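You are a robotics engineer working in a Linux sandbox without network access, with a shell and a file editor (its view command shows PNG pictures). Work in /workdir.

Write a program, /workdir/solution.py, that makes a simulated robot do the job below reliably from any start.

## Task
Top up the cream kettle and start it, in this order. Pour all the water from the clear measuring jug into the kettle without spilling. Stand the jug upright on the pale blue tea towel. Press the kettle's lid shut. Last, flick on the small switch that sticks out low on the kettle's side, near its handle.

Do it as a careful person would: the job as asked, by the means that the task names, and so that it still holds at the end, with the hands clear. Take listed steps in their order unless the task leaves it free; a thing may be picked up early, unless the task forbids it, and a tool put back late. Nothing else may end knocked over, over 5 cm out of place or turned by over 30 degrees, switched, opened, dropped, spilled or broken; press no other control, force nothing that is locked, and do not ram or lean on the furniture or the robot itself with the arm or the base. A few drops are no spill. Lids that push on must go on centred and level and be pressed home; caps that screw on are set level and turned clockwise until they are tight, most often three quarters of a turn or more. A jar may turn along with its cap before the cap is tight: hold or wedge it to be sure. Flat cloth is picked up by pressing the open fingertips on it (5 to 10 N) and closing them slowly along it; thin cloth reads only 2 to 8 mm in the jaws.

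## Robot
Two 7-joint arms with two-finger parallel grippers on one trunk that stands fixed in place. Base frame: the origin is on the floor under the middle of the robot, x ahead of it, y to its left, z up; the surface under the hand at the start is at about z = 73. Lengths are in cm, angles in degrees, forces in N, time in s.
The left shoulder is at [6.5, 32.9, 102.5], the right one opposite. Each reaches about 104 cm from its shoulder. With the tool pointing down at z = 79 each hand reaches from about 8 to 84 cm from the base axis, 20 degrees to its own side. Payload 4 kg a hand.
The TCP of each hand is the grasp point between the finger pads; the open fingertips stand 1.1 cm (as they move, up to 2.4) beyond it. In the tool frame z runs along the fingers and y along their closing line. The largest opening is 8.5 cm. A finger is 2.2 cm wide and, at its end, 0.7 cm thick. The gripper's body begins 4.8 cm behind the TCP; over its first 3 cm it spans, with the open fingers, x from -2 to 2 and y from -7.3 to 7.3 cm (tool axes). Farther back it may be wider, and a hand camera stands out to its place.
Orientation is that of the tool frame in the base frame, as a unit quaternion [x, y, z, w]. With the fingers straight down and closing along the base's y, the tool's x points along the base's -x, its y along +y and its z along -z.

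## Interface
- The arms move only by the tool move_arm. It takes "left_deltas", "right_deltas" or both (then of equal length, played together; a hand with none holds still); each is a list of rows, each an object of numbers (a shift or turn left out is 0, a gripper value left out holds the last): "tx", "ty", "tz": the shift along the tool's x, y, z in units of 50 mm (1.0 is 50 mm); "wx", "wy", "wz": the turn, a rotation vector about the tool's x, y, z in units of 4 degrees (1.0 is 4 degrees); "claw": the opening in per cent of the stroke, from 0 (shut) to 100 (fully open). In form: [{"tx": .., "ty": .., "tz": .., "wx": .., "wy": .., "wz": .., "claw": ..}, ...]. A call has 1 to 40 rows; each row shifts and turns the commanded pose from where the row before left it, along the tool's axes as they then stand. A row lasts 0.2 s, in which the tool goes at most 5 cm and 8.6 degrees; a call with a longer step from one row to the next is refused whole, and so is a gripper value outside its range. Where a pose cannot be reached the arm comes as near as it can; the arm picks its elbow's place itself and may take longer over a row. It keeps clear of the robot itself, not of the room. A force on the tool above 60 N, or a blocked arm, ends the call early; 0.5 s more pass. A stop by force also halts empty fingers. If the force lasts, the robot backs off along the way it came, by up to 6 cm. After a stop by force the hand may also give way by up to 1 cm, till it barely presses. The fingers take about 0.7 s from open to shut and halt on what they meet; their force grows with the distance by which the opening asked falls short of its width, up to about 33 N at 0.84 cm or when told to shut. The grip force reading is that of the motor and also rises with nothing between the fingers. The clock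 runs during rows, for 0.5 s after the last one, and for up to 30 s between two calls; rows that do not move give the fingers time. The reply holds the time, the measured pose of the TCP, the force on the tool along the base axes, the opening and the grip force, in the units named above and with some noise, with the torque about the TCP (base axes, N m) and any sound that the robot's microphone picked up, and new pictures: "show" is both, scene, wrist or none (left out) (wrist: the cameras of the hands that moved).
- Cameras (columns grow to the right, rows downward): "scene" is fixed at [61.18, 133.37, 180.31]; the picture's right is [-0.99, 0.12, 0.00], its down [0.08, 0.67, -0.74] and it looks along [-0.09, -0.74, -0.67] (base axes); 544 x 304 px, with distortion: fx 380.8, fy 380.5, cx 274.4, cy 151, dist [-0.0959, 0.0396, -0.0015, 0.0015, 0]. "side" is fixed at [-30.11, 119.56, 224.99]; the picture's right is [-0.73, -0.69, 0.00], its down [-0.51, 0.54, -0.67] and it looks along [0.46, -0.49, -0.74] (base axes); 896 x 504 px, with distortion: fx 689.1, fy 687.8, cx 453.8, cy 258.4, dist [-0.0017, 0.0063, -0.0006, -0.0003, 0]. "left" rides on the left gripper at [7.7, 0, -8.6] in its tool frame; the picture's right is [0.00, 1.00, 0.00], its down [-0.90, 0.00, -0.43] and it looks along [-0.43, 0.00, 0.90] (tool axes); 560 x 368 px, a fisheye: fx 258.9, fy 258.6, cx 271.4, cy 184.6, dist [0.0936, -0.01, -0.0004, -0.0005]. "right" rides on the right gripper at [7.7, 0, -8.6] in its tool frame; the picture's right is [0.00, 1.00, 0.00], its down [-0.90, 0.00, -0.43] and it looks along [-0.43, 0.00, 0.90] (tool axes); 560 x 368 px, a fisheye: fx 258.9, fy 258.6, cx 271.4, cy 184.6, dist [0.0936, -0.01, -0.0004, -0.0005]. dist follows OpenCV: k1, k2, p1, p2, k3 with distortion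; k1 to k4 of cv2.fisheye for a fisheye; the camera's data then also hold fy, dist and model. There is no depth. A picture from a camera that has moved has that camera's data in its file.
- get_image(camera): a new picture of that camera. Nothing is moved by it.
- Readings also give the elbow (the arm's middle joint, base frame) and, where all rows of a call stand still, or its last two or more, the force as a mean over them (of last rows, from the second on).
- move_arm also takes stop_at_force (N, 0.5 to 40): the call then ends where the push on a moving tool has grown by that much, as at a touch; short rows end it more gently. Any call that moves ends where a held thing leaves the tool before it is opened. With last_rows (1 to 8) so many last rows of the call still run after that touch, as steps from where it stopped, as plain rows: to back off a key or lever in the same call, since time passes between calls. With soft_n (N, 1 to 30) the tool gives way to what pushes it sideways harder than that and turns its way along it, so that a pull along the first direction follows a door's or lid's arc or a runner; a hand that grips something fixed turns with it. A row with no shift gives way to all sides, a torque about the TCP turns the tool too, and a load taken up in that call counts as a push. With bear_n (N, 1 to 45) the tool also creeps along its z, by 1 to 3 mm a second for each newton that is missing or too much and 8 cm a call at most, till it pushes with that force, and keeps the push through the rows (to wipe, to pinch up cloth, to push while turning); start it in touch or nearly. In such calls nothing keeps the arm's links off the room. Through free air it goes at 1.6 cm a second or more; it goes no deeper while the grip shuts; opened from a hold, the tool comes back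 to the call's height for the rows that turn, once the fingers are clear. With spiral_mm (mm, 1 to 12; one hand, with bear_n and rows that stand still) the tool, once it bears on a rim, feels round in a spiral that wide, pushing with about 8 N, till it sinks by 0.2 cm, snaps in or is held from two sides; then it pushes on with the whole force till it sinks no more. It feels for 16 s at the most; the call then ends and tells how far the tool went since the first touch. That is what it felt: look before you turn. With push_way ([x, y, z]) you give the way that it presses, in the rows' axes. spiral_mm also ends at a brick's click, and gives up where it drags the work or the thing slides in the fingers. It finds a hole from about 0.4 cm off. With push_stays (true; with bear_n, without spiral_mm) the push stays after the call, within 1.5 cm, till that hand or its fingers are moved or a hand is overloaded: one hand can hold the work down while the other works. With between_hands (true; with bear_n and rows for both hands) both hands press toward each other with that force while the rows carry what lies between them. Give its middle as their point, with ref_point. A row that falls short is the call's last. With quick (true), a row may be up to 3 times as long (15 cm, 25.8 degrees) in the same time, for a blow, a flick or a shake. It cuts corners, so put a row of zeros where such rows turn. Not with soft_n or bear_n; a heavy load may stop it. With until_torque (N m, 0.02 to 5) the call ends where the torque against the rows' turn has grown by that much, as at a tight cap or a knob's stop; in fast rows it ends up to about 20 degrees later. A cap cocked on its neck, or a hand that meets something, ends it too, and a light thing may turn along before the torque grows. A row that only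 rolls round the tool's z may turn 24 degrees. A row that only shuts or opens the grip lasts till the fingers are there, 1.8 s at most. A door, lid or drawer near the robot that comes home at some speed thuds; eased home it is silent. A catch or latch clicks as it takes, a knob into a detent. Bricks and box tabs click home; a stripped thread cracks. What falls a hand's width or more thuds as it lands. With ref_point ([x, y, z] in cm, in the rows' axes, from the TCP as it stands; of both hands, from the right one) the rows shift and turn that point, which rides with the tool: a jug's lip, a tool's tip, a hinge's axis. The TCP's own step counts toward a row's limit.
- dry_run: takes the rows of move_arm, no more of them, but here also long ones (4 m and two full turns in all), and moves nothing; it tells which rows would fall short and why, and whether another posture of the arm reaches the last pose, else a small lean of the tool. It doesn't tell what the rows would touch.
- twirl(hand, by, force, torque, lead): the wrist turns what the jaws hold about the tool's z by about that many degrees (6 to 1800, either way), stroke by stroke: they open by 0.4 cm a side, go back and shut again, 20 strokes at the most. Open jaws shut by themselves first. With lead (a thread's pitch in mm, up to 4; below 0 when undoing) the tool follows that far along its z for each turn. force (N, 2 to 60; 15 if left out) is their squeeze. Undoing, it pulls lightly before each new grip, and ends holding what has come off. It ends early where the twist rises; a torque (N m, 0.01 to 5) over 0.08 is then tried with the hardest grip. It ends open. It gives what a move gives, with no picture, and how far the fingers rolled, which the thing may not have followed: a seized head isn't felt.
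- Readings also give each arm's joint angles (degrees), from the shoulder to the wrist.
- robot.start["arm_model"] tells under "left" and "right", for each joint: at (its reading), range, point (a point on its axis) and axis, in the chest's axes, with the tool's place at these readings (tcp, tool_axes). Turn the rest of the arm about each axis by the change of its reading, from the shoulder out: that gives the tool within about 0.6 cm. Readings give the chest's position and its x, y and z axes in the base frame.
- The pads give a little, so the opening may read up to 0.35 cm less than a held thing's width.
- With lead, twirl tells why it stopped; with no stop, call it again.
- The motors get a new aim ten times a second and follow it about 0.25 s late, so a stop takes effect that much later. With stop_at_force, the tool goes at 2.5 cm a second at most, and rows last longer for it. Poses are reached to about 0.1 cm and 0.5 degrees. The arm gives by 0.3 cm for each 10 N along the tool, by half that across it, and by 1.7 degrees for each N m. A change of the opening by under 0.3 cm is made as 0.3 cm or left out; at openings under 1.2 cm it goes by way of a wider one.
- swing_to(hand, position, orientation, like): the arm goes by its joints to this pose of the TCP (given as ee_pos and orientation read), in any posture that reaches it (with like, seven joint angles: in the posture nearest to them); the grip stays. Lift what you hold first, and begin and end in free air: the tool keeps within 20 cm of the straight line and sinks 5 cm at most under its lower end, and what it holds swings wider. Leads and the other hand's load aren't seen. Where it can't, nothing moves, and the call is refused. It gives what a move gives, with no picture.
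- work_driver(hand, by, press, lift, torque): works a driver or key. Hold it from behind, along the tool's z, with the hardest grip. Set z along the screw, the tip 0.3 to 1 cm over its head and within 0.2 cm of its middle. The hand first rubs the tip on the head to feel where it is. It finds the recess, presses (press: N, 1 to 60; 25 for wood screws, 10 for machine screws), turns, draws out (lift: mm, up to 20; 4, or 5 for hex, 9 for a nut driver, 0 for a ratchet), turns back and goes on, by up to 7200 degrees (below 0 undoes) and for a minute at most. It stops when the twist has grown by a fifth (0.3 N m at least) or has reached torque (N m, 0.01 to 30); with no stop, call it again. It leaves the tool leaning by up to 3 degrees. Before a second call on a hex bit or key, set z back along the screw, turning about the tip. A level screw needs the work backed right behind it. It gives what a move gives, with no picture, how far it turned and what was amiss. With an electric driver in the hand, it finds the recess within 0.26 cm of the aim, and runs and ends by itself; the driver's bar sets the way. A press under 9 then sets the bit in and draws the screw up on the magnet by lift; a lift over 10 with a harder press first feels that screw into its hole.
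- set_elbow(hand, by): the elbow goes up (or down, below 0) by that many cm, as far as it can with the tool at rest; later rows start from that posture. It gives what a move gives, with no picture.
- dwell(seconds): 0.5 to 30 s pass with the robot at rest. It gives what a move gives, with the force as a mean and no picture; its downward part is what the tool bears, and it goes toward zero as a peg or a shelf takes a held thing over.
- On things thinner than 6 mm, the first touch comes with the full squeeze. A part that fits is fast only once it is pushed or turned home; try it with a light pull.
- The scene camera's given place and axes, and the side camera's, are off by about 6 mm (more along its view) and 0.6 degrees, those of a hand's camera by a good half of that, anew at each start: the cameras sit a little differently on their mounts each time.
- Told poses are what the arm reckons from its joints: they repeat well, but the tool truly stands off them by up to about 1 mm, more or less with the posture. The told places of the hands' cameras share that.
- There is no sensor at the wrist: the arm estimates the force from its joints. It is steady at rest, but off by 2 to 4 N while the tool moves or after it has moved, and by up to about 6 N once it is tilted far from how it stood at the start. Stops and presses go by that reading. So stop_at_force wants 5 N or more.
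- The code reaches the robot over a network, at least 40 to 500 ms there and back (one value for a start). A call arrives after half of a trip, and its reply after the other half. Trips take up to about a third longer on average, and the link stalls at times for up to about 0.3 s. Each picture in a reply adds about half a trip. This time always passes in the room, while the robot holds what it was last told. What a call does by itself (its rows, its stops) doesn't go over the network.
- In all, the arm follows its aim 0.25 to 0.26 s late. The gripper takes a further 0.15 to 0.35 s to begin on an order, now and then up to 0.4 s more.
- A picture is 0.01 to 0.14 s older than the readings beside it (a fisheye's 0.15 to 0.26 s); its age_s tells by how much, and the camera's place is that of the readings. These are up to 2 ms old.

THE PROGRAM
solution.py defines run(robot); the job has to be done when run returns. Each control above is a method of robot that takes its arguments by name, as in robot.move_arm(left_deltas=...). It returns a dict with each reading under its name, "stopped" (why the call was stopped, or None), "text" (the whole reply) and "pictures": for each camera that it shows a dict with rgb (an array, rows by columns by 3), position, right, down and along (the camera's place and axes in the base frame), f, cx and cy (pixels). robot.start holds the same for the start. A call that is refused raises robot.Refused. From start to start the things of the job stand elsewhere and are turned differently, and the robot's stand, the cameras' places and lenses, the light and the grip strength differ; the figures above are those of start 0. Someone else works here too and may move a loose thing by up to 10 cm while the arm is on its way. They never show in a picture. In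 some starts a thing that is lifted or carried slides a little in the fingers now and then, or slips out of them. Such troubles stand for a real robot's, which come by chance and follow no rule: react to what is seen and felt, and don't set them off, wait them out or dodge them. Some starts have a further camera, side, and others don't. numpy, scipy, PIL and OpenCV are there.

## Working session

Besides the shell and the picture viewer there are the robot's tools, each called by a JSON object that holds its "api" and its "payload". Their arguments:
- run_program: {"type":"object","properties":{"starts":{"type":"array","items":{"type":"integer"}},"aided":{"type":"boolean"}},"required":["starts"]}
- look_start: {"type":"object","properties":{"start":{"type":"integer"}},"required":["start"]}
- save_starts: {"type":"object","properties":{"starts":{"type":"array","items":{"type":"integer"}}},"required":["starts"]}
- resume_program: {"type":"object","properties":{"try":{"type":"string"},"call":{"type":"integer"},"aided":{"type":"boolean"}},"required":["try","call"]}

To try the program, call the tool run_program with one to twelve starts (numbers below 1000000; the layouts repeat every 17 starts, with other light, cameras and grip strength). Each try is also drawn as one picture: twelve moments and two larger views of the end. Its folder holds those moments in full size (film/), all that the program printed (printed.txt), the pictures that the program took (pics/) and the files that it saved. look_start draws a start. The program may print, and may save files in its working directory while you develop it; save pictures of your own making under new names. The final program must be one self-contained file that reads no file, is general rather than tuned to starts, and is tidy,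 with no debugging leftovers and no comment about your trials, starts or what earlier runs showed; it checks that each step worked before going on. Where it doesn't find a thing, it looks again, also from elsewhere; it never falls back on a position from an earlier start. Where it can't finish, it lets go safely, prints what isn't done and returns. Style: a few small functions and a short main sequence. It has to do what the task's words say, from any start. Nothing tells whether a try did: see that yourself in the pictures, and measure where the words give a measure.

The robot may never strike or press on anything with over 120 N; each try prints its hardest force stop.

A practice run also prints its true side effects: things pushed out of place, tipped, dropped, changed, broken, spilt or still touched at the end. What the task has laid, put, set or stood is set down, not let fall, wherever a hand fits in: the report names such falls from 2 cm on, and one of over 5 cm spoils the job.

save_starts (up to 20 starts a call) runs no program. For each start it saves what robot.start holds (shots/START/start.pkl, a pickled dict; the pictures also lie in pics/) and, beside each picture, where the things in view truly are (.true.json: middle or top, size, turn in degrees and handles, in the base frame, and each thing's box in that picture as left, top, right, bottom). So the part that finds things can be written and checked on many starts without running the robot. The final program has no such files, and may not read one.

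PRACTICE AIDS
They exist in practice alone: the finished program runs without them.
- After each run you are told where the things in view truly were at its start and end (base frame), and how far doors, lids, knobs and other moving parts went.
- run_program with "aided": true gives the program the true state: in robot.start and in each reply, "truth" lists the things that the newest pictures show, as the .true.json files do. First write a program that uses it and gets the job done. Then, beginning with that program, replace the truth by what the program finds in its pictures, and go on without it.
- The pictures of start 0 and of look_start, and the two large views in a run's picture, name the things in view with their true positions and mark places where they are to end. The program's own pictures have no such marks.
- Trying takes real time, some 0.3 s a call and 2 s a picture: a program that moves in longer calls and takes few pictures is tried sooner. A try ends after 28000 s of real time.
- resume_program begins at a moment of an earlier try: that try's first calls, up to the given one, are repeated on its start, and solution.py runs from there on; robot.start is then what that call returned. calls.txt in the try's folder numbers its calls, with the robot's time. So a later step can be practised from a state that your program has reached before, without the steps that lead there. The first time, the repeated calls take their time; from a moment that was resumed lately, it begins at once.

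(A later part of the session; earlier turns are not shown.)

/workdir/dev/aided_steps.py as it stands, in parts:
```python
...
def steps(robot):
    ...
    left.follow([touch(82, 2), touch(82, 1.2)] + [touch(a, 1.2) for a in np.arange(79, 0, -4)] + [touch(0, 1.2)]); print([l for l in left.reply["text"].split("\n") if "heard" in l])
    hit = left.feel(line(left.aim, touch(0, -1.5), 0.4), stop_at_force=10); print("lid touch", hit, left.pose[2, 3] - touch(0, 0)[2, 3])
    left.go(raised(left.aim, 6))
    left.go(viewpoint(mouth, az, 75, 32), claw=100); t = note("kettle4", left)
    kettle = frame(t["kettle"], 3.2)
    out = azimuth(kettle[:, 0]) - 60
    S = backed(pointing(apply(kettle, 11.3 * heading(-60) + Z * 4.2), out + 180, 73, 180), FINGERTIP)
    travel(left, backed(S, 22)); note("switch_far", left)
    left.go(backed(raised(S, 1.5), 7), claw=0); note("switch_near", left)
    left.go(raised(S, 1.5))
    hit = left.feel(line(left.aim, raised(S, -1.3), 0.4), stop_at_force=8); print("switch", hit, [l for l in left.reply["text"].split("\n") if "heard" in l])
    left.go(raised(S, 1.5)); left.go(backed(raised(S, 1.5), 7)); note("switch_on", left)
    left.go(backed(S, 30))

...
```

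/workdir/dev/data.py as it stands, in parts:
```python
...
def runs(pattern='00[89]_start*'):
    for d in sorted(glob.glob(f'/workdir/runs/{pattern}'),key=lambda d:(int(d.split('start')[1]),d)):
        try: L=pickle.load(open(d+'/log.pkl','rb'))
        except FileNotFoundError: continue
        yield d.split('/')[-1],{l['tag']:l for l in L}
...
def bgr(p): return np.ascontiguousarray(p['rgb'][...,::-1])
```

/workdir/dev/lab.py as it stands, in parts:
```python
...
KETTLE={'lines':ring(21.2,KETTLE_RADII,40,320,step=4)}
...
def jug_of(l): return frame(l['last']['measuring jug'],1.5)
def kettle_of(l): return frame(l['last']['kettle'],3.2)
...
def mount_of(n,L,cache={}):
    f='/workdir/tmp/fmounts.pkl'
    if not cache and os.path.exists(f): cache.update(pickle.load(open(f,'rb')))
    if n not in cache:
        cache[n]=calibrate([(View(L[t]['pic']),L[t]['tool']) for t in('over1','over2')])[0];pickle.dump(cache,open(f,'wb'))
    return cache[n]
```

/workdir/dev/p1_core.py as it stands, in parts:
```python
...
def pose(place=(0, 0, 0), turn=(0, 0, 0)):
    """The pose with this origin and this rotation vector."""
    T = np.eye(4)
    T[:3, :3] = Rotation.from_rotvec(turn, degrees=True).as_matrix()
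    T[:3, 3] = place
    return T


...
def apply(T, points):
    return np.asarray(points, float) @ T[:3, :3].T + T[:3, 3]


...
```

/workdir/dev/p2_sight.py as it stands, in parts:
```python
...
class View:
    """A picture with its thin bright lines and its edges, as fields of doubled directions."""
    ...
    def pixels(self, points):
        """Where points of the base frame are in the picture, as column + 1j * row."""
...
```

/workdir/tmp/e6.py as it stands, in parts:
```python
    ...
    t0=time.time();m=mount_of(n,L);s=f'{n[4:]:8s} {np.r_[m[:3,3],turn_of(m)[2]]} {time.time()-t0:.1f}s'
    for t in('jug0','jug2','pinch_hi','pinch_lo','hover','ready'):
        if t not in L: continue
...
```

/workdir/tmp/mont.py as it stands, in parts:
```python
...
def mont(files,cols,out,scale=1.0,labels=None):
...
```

```bash
cd /workdir && cat dev/lab.py dev/data.py dev/tools.py dev/fake.py; cat tmp/show.py; cat tmp/avg.py
```

```text
from data import *
exec(open('/workdir/dev/p1_core.py').read()); exec(open('/workdir/dev/p2_sight.py').read())
np.set_printoptions(linewidth=200,suppress=True,precision=2)
def on_table(p): return poses(np.c_[p[:,:2],np.full(len(p),TABLE)],p[:,2:3]*Z)
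def numbers(F): return np.r_[F[:2,3],azimuth(F[:,0])]
def overlay(v,outline,T,box=None,s=1,gain=None):
    pts=np.concatenate([apply(T,p.mean(1)) for p in outline.values()]);at=v.pixels(pts)
    if box is None: box=(0,0,*v.picture['rgb'].shape[1::-1])
    return crop(v.picture,box,s,False,gain,[(np.c_[at.real,at.imag],(0,0,255))])
JUG_RADII=[(0,7.02),(4,6.96),(10,6.66),(16,6.31),(21,6.15),(27,5.97),(33,5.87)]
KETTLE_RADII=[(0,8.1),(5,7.9),(12,7.25),(20,6.6),(30,6.05),(42,5.75),(50,5.7)]
JUG={'lines':ring(14.4,JUG_RADII,step=4)}
KETTLE={'lines':ring(21.2,KETTLE_RADII,40,320,step=4)}
JUG_RING={'lines':ring(14.4,5.87,step=9)}
KETTLE_RING={'lines':ring(21.2,5.7,step=9)}
def jug_of(l): return frame(l['last']['measuring jug'],1.5)
def kettle_of(l): return frame(l['last']['kettle'],3.2)
PAD=np.concatenate([polyline([0.95,4.47,1.0],[0.95,4.47,-2.48],[0.95,5.01,-2.48],[0.95,5.01,1.0],[0.95,4.19,1.0],[-0.95,4.19,1.0],[-0.95,4.19,-2.48],step=.25)])
FINGERS={'edges':np.concatenate([PAD,PAD*[1,-1,1]])}
def calibrate(views,roll=True):
    def score(p,blur):
        E=poses(p[:,:3],p[:,3:]*Z if p.shape[1]>3 else 0*p)
        return np.mean([v.support(FINGERS,v.camera@E@np.linalg.inv(v.camera)@T,blur) for v,T in views],0)
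    p,s=match(score,np.zeros(3),[1.2,1.2,1.6],[.12,.12,.4],2.0)
    if roll: p,s=climb(lambda p:score(p,0),np.r_[p,0],[.02,.02,.05,.2])
    return np.linalg.inv(pose(p[:3],Z*(p[3] if roll else 0))),s
def mount_of(n,L,cache={}):
    f='/workdir/tmp/fmounts.pkl'
    if not cache and os.path.exists(f): cache.update(pickle.load(open(f,'rb')))
    if n not in cache:
        cache[n]=calibrate([(View(L[t]['pic']),L[t]['tool']) for t in('over1','over2')])[0];pickle.dump(cache,open(f,'wb'))
    return cache[n]
import sys,glob,pickle
sys.path.insert(0,'/workdir/dev')
from tools import *
def runs(pattern='00[89]_start*'):
    for d in sorted(glob.glob(f'/workdir/runs/{pattern}'),key=lambda d:(int(d.split('start')[1]),d)):
        try: L=pickle.load(open(d+'/log.pkl','rb'))
        except FileNotFoundError: continue
        yield d.split('/')[-1],{l['tag']:l for l in L}
def frame(t,off):
    a=np.radians(t['yaw']);T=np.eye(4);T[:2,:2]=[[np.cos(a),-np.sin(a)],[np.sin(a),np.cos(a)]]
    T[:3,3]=np.array(t['centre'])-off*T[:3,0];T[2,3]=73;return T
def bgr(p): return np.ascontiguousarray(p['rgb'][...,::-1])
import sys,json,glob,pickle,os
sys.path.insert(0,'/workdir/dev');sys.path.insert(0,'/workdir/tmp')
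import numpy as np,cv2
from mont import mont
def load(p):
    p=p[:-4] if p.endswith('.png') else p
    d=json.load(open(p+'.json'));d={k:(np.array(v) if isinstance(v,list) else v) for k,v in d.items()}
    d['rgb']=cv2.imread(p+'.png')[...,::-1].copy();return d
def crop(pic,box,s,grid=True,gain=None,marks=()):
    x0,y0,x1,y1=box
    im=cv2.resize(pic['rgb'][y0:y1,x0:x1,::-1],None,fx=s,fy=s,interpolation=cv2.INTER_CUBIC)
    if gain: im=np.clip((im.astype(float)-gain[0])*255/(gain[1]-gain[0]),0,255).astype(np.uint8)
    im=im.copy()
    if grid:
        for x in range((x0+19)//20*20,x1,20):
            X=int((x-x0+.5)*s);cv2.line(im,(X,0),(X,8),(0,255,255));cv2.putText(im,str(x),(X-12,20),0,.4,(0,255,255))
        for y in range((y0+19)//20*20,y1,20):
            Y=int((y-y0+.5)*s);cv2.line(im,(0,Y),(8,Y),(0,255,255));cv2.putText(im,str(y),(10,Y+4),0,.4,(0,255,255))
    for uv,col in marks:
        for u,v in np.reshape(uv,(-1,2)):
            if np.isfinite(u+v) and abs(u)+abs(v)<1e4: cv2.circle(im,(int((u-x0+.5)*s),int((v-y0+.5)*s)),1,col,-1)
    return im
"""Kinematics-only stand-in for the robot (development only)."""
import sys,pickle,json,glob
sys.path.insert(0,'/workdir/dev')
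import numpy as np
from scipy.spatial.transform import Rotation as Rot
from base import Kin
def truth_of(s):
    th={}
    for f in sorted(glob.glob(f'/workdir/shots/{s}/pics/*.true.json')):
        d=json.load(open(f)); d=d if isinstance(d,list) else d.get('things',d)
        for t in d: th.setdefault(t['name'],t)
    return th
class Fake:
    class Refused(Exception): pass
    W=np.ones(7)
    def __init__(s,n,truth=None):
        s.start=pickle.load(open(f'/workdir/shots/{n}/start.pkl','rb'))
        s.truth=truth or truth_of(n); s.start['truth']=list(s.truth.values())
        s.kin={h:Kin(s.start,h) for h in('left','right')}
        s.q={h:np.radians(s.start[h+'_joint angles']) for h in s.kin}
        s.aim={h:s.kin[h].fk(s.q[h])[0] for h in s.kin}
        s.gap={h:8.5 for h in s.kin}; s.trace=[]
    def reply(s):
        r=dict(stopped=None,text='',truth=list(s.truth.values()),pictures={'left':{},'right':{}})
        for h in s.kin:
            T,pts,_=s.kin[h].fk(s.q[h])
            r[h+'_ee_pos']=T[:3,3].tolist();r[h+'_orientation']=Rot.from_matrix(T[:3,:3]).as_quat().tolist()
            r[h+'_joint angles']=np.degrees(s.q[h]).tolist();r[h+'_finger_gap']=s.gap[h];r[h+'_ft_force']=[0,0,0];r[h+'_torque']=[0,0,0];r[h+'_elbow']=pts[3].tolist()
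        return r
    def move_arm(s,left_deltas=None,right_deltas=None,**kw):
        for h,rows in(('left',left_deltas),('right',right_deltas)):
            for row in rows or []:
                t=np.array([row.get(k,0) for k in('tx','ty','tz')])*5;w=np.radians([row.get(k,0)*4 for k in('wx','wy','wz')])
                assert np.linalg.norm(t)<=5.001 and np.degrees(np.linalg.norm(w))<=8.6,(t,w)
                S=np.eye(4);S[:3,:3]=Rot.from_rotvec(w).as_matrix();S[:3,3]=t
                s.aim[h]=s.aim[h]@S
                q,ok=s.kin[h].ik(s.aim[h],s.q[h],margin=0.0)
                if h=='left': s.trace.append((np.degrees(q),np.degrees(abs(q-s.q[h]).max()),ok,s.aim[h].copy()))
                s.q[h]=q
        return s.reply()
    def swing_to(s,hand,position,orientation,like):
        T=np.eye(4);T[:3,:3]=Rot.from_quat(orientation).as_matrix();T[:3,3]=position
        q,ok=s.kin[hand].ik(T,np.radians(like))
        if not ok: raise s.Refused('swing')
        s.q[hand]=q;s.aim[hand]=T
        return s.reply()
    def get_image(s,camera): return s.reply()
    def set_elbow(s,hand,by):
        k=s.kin[hand];q=s.q[hand]
        for _ in range(200):
            F,pts,axs=k.fk(q);J=np.vstack([np.cross(axs,F[:3,3]-pts).T/30,axs.T]);n=np.linalg.svd(J)[2][-1]
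            best=max((k.ik(s.aim[hand],q+d*n*0.04)  for d in(-1,1)),key=lambda r:k.fk(r[0])[1][3,2] if r[1] else -1)
            if not best[1] or k.fk(best[0])[1][3,2]<=pts[3,2]+1e-3: break
            q=best[0]
        s.q[hand]=q
        return s.reply()
import sys;sys.path.insert(0,'/workdir/dev')
from tools import *
# show.py run tags... 
L=pickle.load(open(f'runs/{sys.argv[1]}/log.pkl','rb'))
sel=[l for l in L if l['tag'] in sys.argv[2:]]
mont([cv2.resize(l['pic']['rgb'][...,::-1],(560,368)) for l in sel],3,'tmp/m.png',1.0,[l['tag'] for l in sel])
import sys;sys.path.insert(0,'/workdir/dev')
from data import *
from base import project
def plan(pic,F,z,half=14,res=0.05):
    g=np.arange(-half,half,res);x,y=np.meshgrid(g,-g);P=np.stack([x,y,0*x+z],-1)@F[:3,:3].T+F[:3,3]
    uv=project(pic,P).astype(np.float32);return cv2.remap(bgr(pic),uv[...,0],uv[...,1],cv2.INTER_CUBIC).astype(np.float32)
def grid(im,half=14,res=0.05):
    im=np.clip(im,0,255).astype(np.uint8).copy()
    for k in range(-12,13,2):
        p=int((k+half)/res);q=int((half-k)/res)
        cv2.putText(im,str(k),(p-6,12),0,.35,(0,255,255));cv2.putText(im,str(k),(0,q+4),0,.35,(0,255,255))
        for j in range(-12,13,2): cv2.circle(im,(p,int((half-j)/res)),1,(0,0,255),-1)
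    return im
if __name__=='__main__':
    sets=[('kettle1','kettle',21.2),('kettle4','kettle',21.2),('switch_far','kettle',4.2),('jug2','measuring jug',14.4),('hover','measuring jug',14.4),('look','kettle',21.2)]
    acc={s:[] for s in sets}
    for n,L in runs():
        for s in sets:
            if s[0] in L: l=L[s[0]];acc[s].append(plan(l['pic'],frame(l['last'][s[1]],3.2 if s[1]=='kettle' else 1.5),s[2]))
    mont([grid(np.mean(acc[s],0)*1.2) for s in sets],3,'/workdir/tmp/m.png',1.0,[s[0] for s in sets])
```

```bash
cd /workdir && python tmp/show.py 008_start3 start_scene start_left start_right towel over1 over2 kettle1 jug2 hover ready high look && cp tmp/m.png tmp/a.png && python tmp/show.py 008_start3 pour0 poured towel2 over_towel half low released placed kettle3 kettle4 switch_far switch_on && cp tmp/m.png tmp/b.png; cat tmp/mont.py
```

```text
import sys,cv2,numpy as np
def mont(files,cols,out,scale=1.0,labels=None):
    ims=[cv2.imread(f) if isinstance(f,str) else f for f in files]
    ims=[cv2.resize(i,None,fx=scale,fy=scale,interpolation=cv2.INTER_AREA if scale<1 else cv2.INTER_CUBIC) for i in ims]
    h=max(i.shape[0] for i in ims);w=max(i.shape[1] for i in ims)
    rows=(len(ims)+cols-1)//cols
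    M=np.zeros((rows*h,cols*w,3),np.uint8)
    for k,i in enumerate(ims):
        r,c=divmod(k,cols);M[r*h:r*h+i.shape[0],c*w:c*w+i.shape[1]]=i
        if labels: cv2.putText(M,str(labels[k]),(c*w+4,r*h+16),0,0.55,(0,0,255),2)
    cv2.imwrite(out,M)
if __name__=='__main__':
    mont(sys.argv[4:],int(sys.argv[2]),sys.argv[1],float(sys.argv[3]),[f.split('/')[-1][:-4] for f in sys.argv[4:]])
```

View /workdir/tmp/a.png

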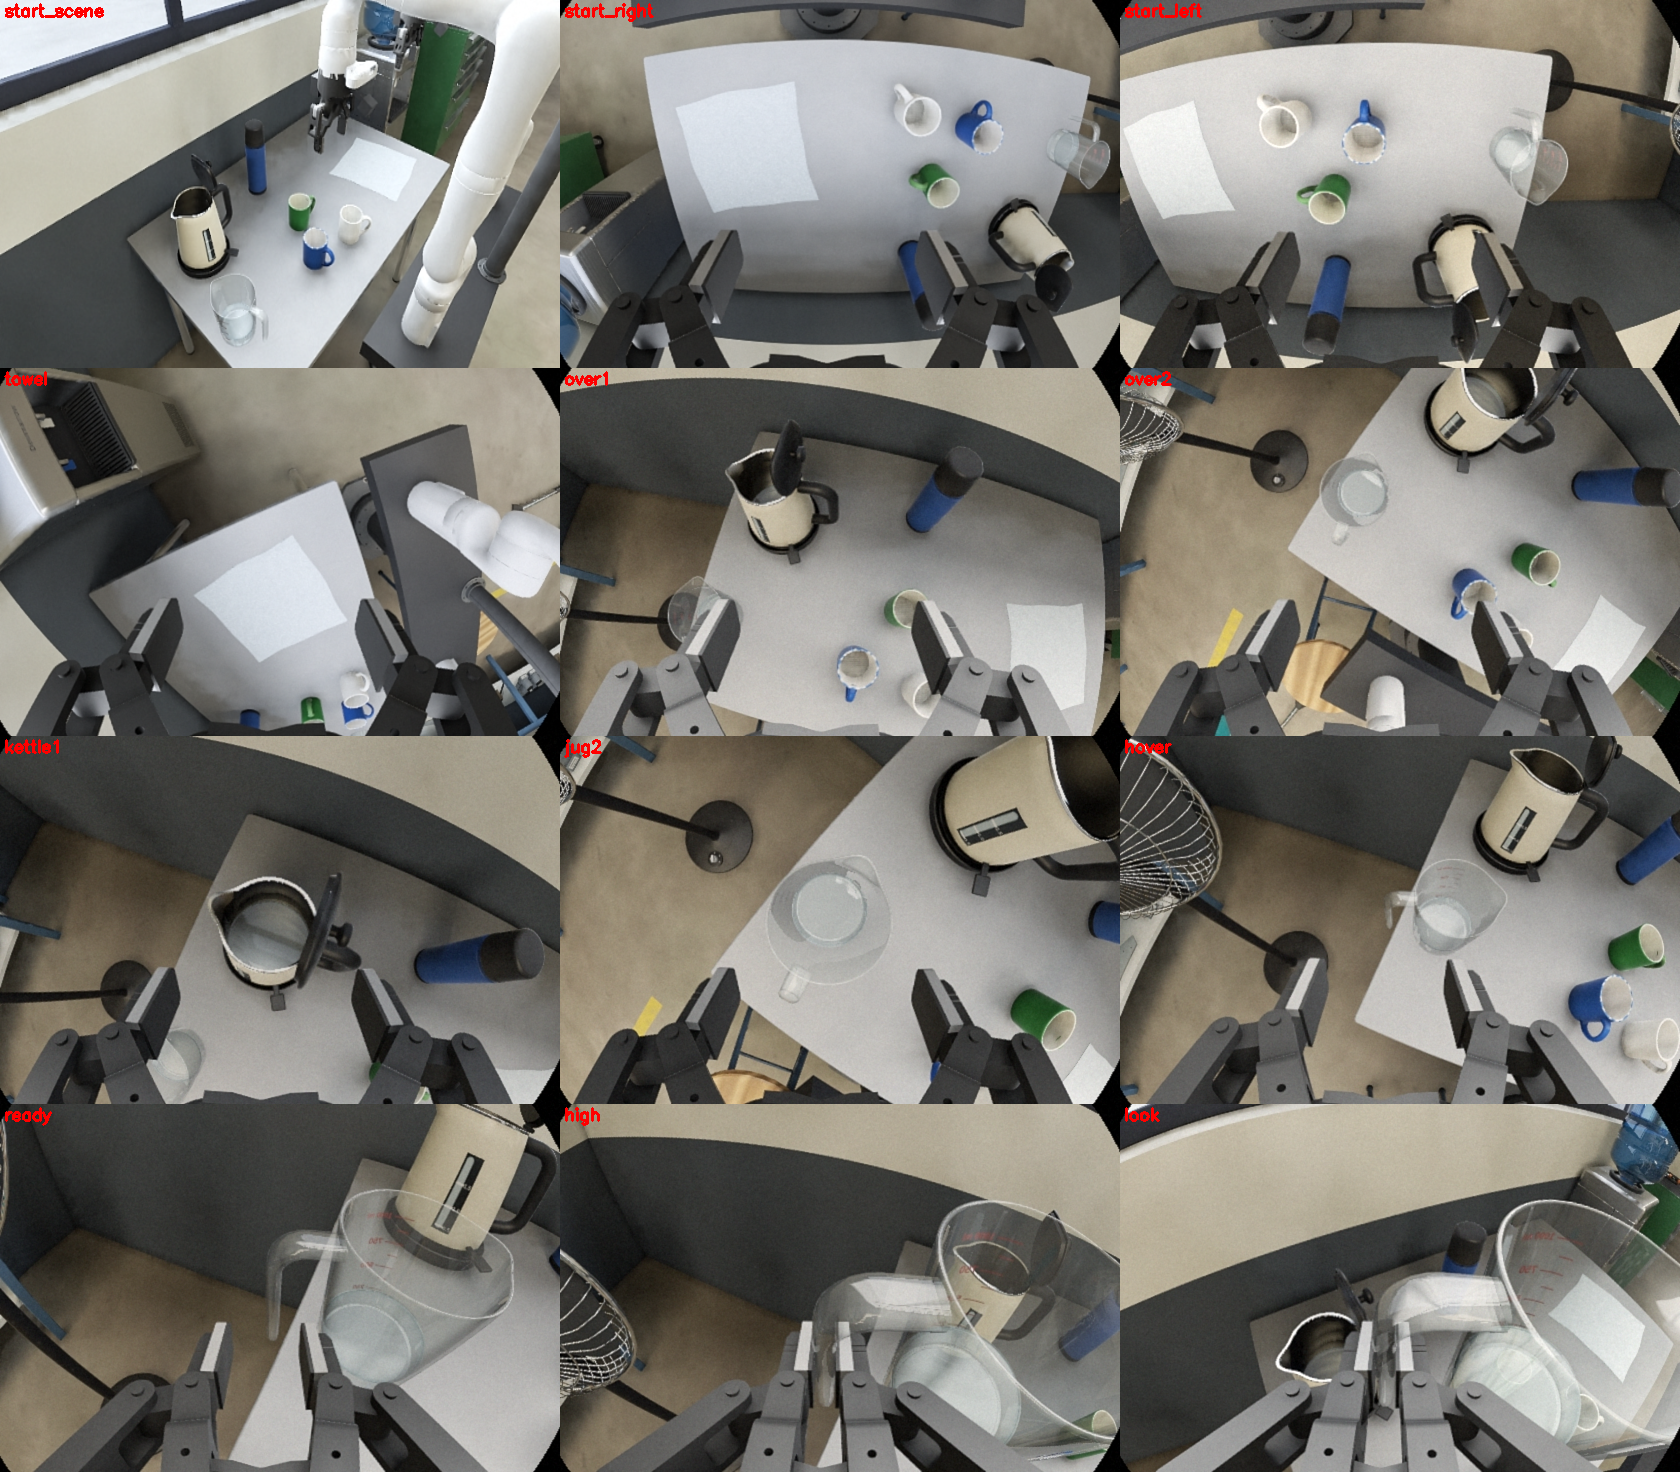

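View /workdir/tmp/b.png

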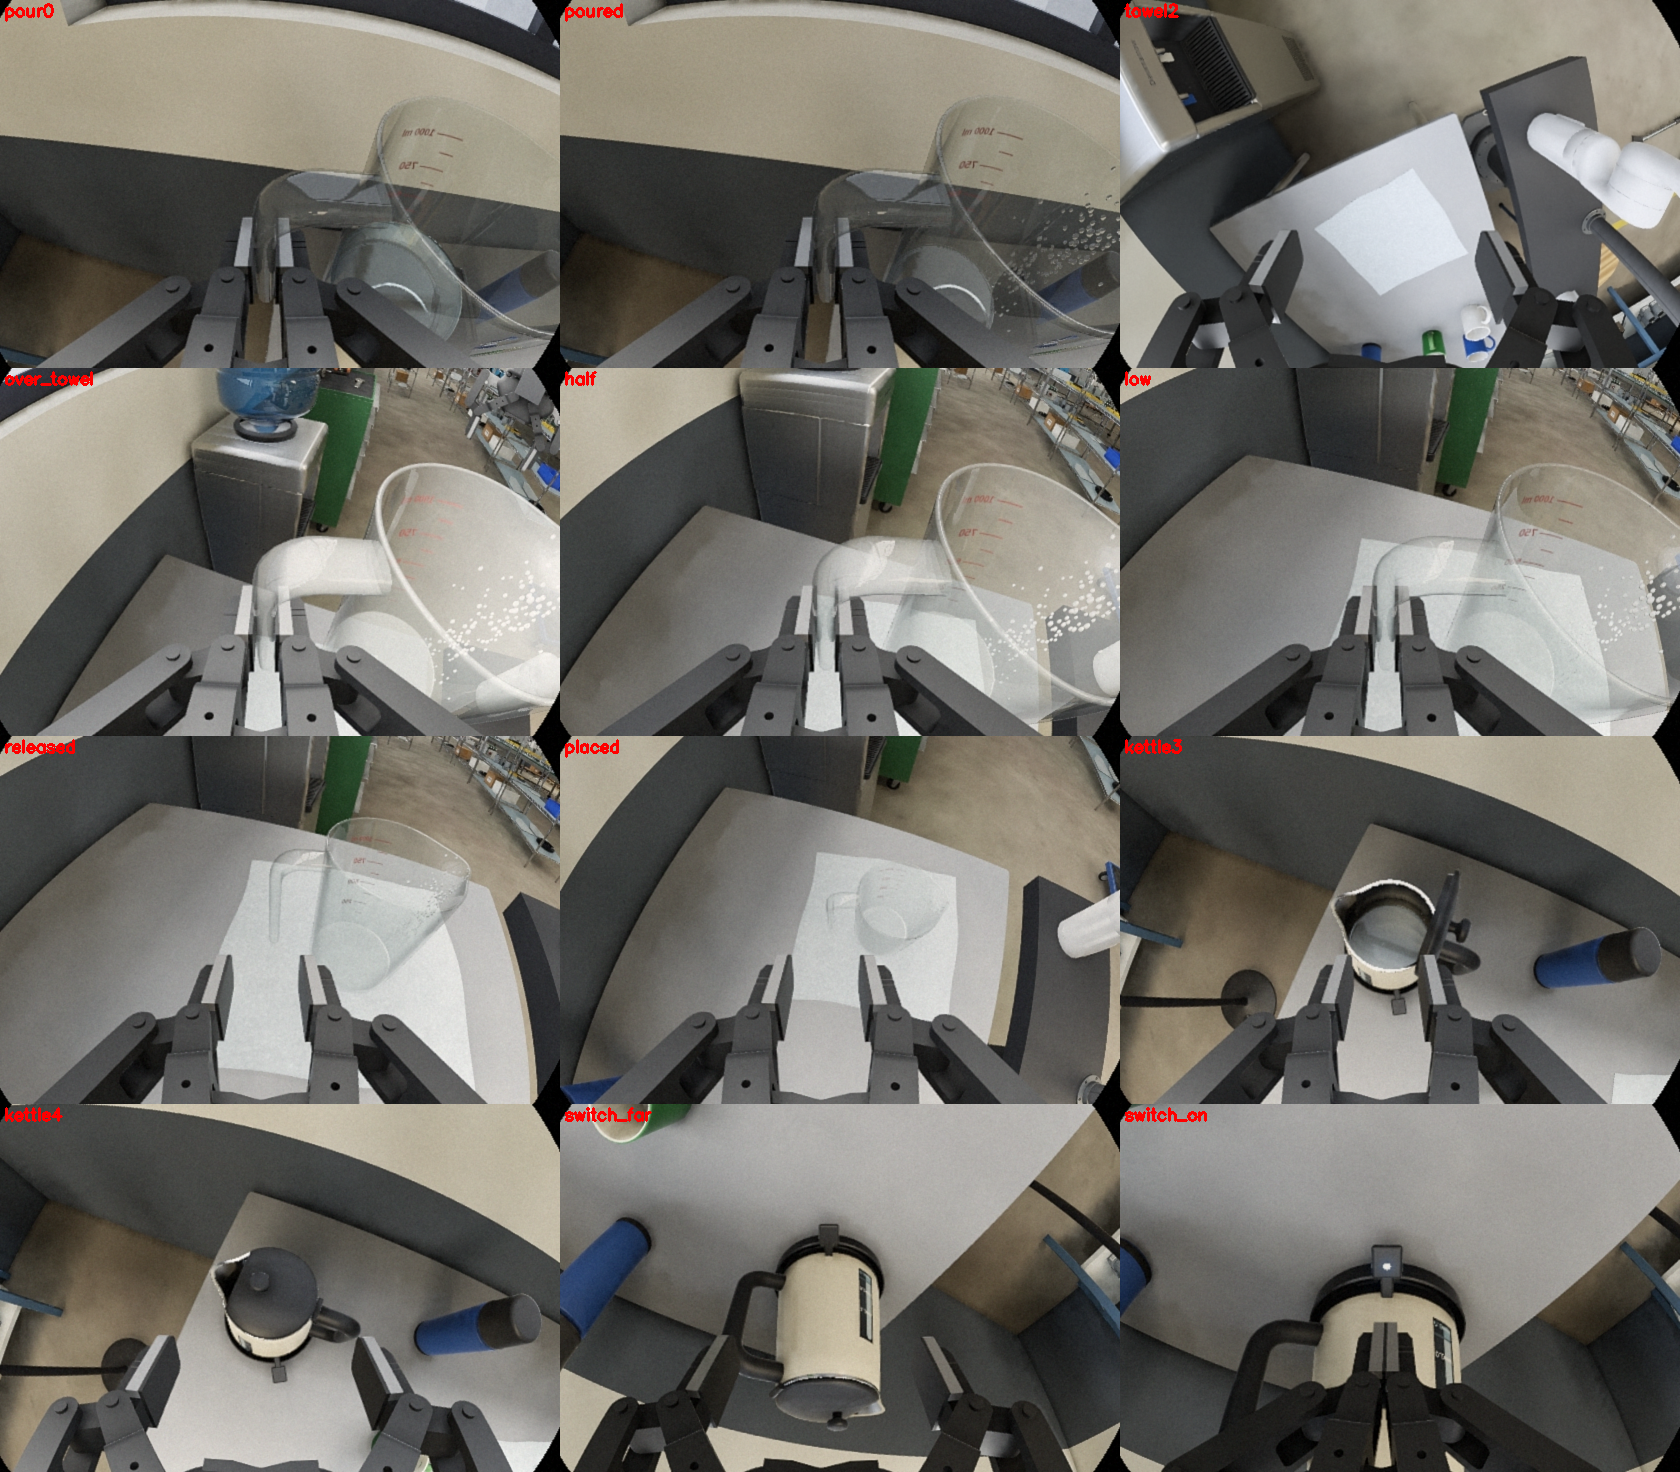

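```bash
cd /workdir && cat > tmp/avg2.py <<'E'
import sys;sys.path.insert(0,'/workdir/dev')
from lab import *
def plan(v,F,z,half=14,res=0.05):
    g=np.arange(-half,half,res);x,y=np.meshgrid(g,-g);P=apply(F,np.stack([x,y,0*x+z],-1))
    at=v.pixels(P);return cv2.remap(bgr(v.picture),at.real.astype(np.float32),at.imag.astype(np.float32),cv2.INTER_CUBIC).astype(np.float32)
def gridded(im,half=14,res=0.05,pts=None):
    im=np.clip(im,0,255).astype(np.uint8).copy()
    for k in range(-12,13,2):
        p=int((k+half)/res);q=int((half-k)/res)
        cv2.putText(im,str(k),(p-6,12),0,.35,(0,255,255));cv2.putText(im,str(k),(0,q+4),0,.35,(0,255,255))
        for j in range(-12,13,2): cv2.circle(im,(p,int((half-j)/res)),1,(0,255,255),-1)
    if pts is not None:
        for x,y in pts[:,:2]: cv2.circle(im,(int((x+half)/res),int((half-y)/res)),1,(0,0,255),-1)
    return im
if __name__=='__main__':
    R=pose(turn=Z*-60)
    sets=[('kettle1',21.2,np.eye(4)),('kettle4',21.8,np.eye(4)),('kettle1',4.2,R),('switch_far',4.2,R),('switch_near',4.2,R),('switch_on',3.2,R)]
    acc=[[] for s in sets]
    for n,L in runs():
        m=mount_of(n,L)
        for a,s in zip(acc,sets):
            if s[0] in L: l=L[s[0]];a.append(plan(View(l['pic'],m),kettle_of(l)@s[2],s[1]))
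    pts=KETTLE['lines'].mean(1)
    mont([gridded(np.mean(a,0)*1.3,pts=pts if k==0 else None) for k,a in enumerate(acc)],3,'/workdir/tmp/m.png',1.0,[s[0]+str(s[1]) for s in sets])
E
python tmp/avg2.py
```

```text
(no output)
```

View /workdir/tmp/m.png

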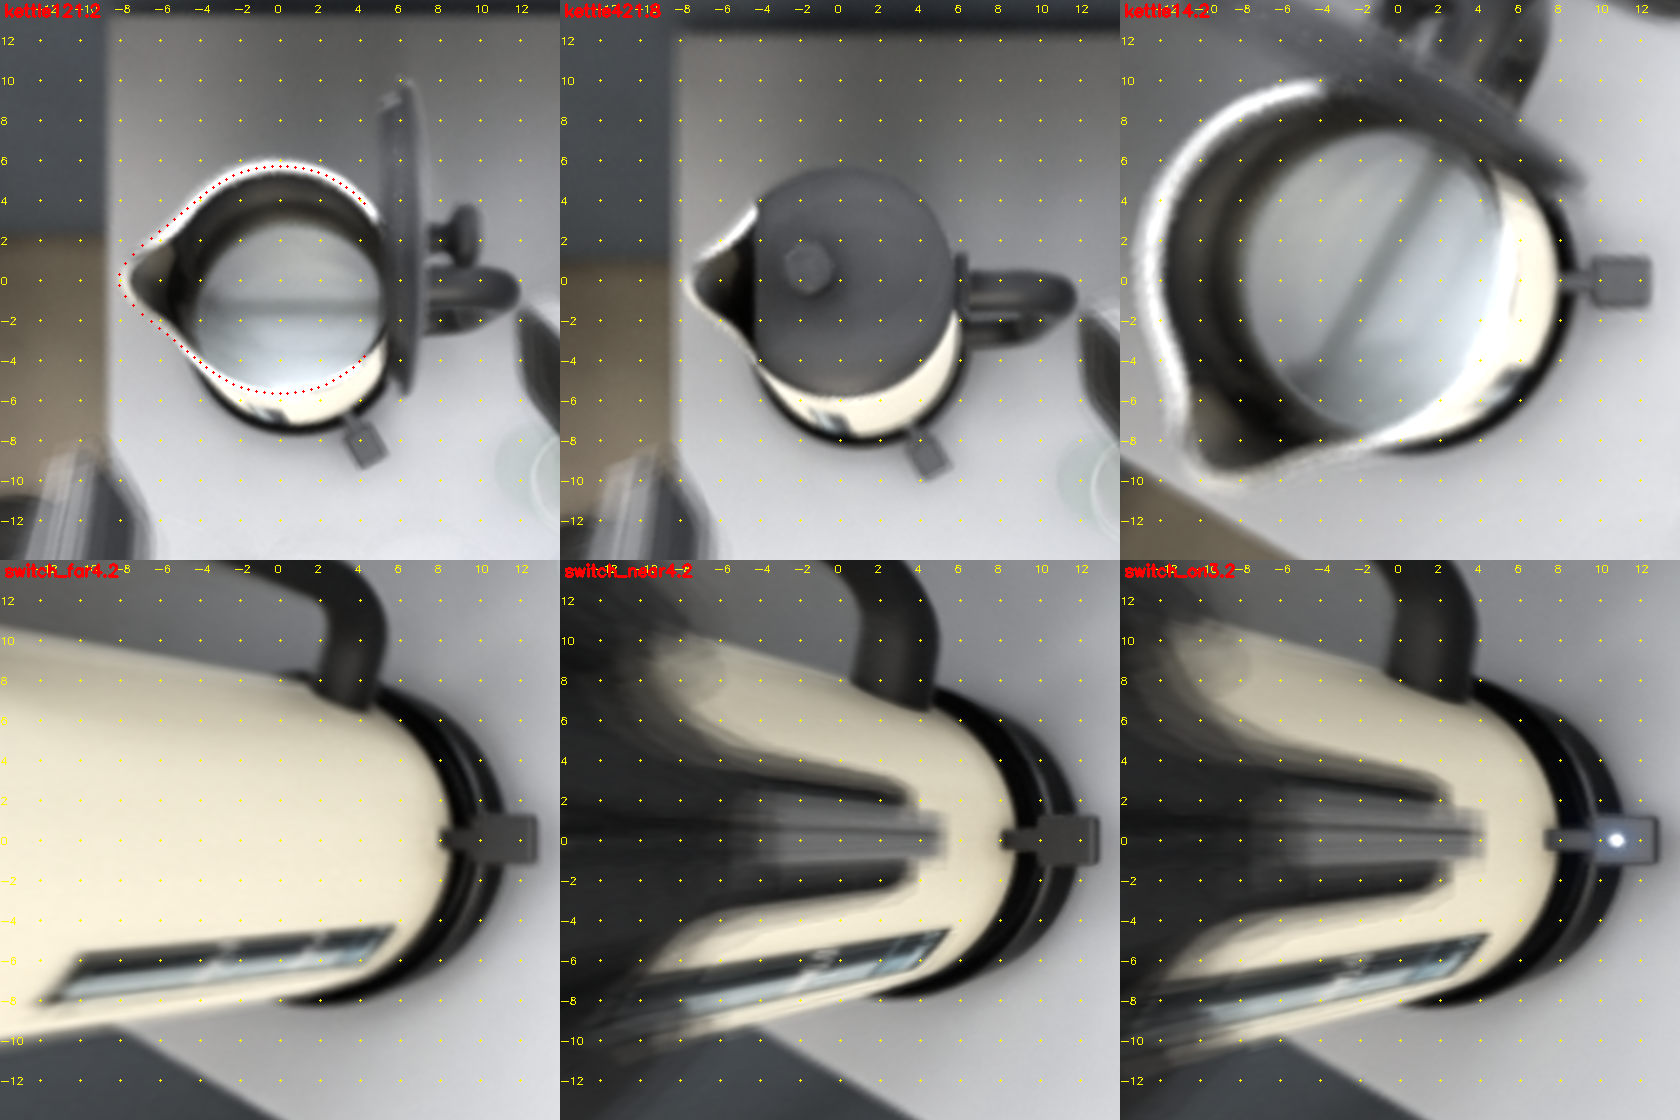

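```bash
cd /workdir && cat > tmp/t.py <<'E'
from avg2 import *
sets=[('jug2',13.9),('pinch_hi',13.9),('pinch_lo',13.9),('hover',13.9),('ready',13.9),('placed',13.9)]
acc=[[] for s in sets]
for n,L in runs():
    m=mount_of(n,L)
    for a,s in zip(acc,sets):
        if s[0] in L:
            l=L[s[0]]
            if l['last']['measuring jug']['tilt']>3: continue
            v=View(l['pic'],m);im=plan(v,jug_of(l),s[1]);g=im.mean(2)
            hp=g-ndimage.gaussian_filter(g,15)
            a.append(np.repeat((128+120*hp/(abs(hp)+8))[...,None],3,2))
mont([gridded((np.mean(a,0)-128)*1.8+128) for k,a in enumerate(acc)],3,'/workdir/tmp/m.png',1.0,[s[0]+str(len(a)) for s,a in zip(sets,acc)])
E
cd tmp && python t.py
```

```text
(no output)
```

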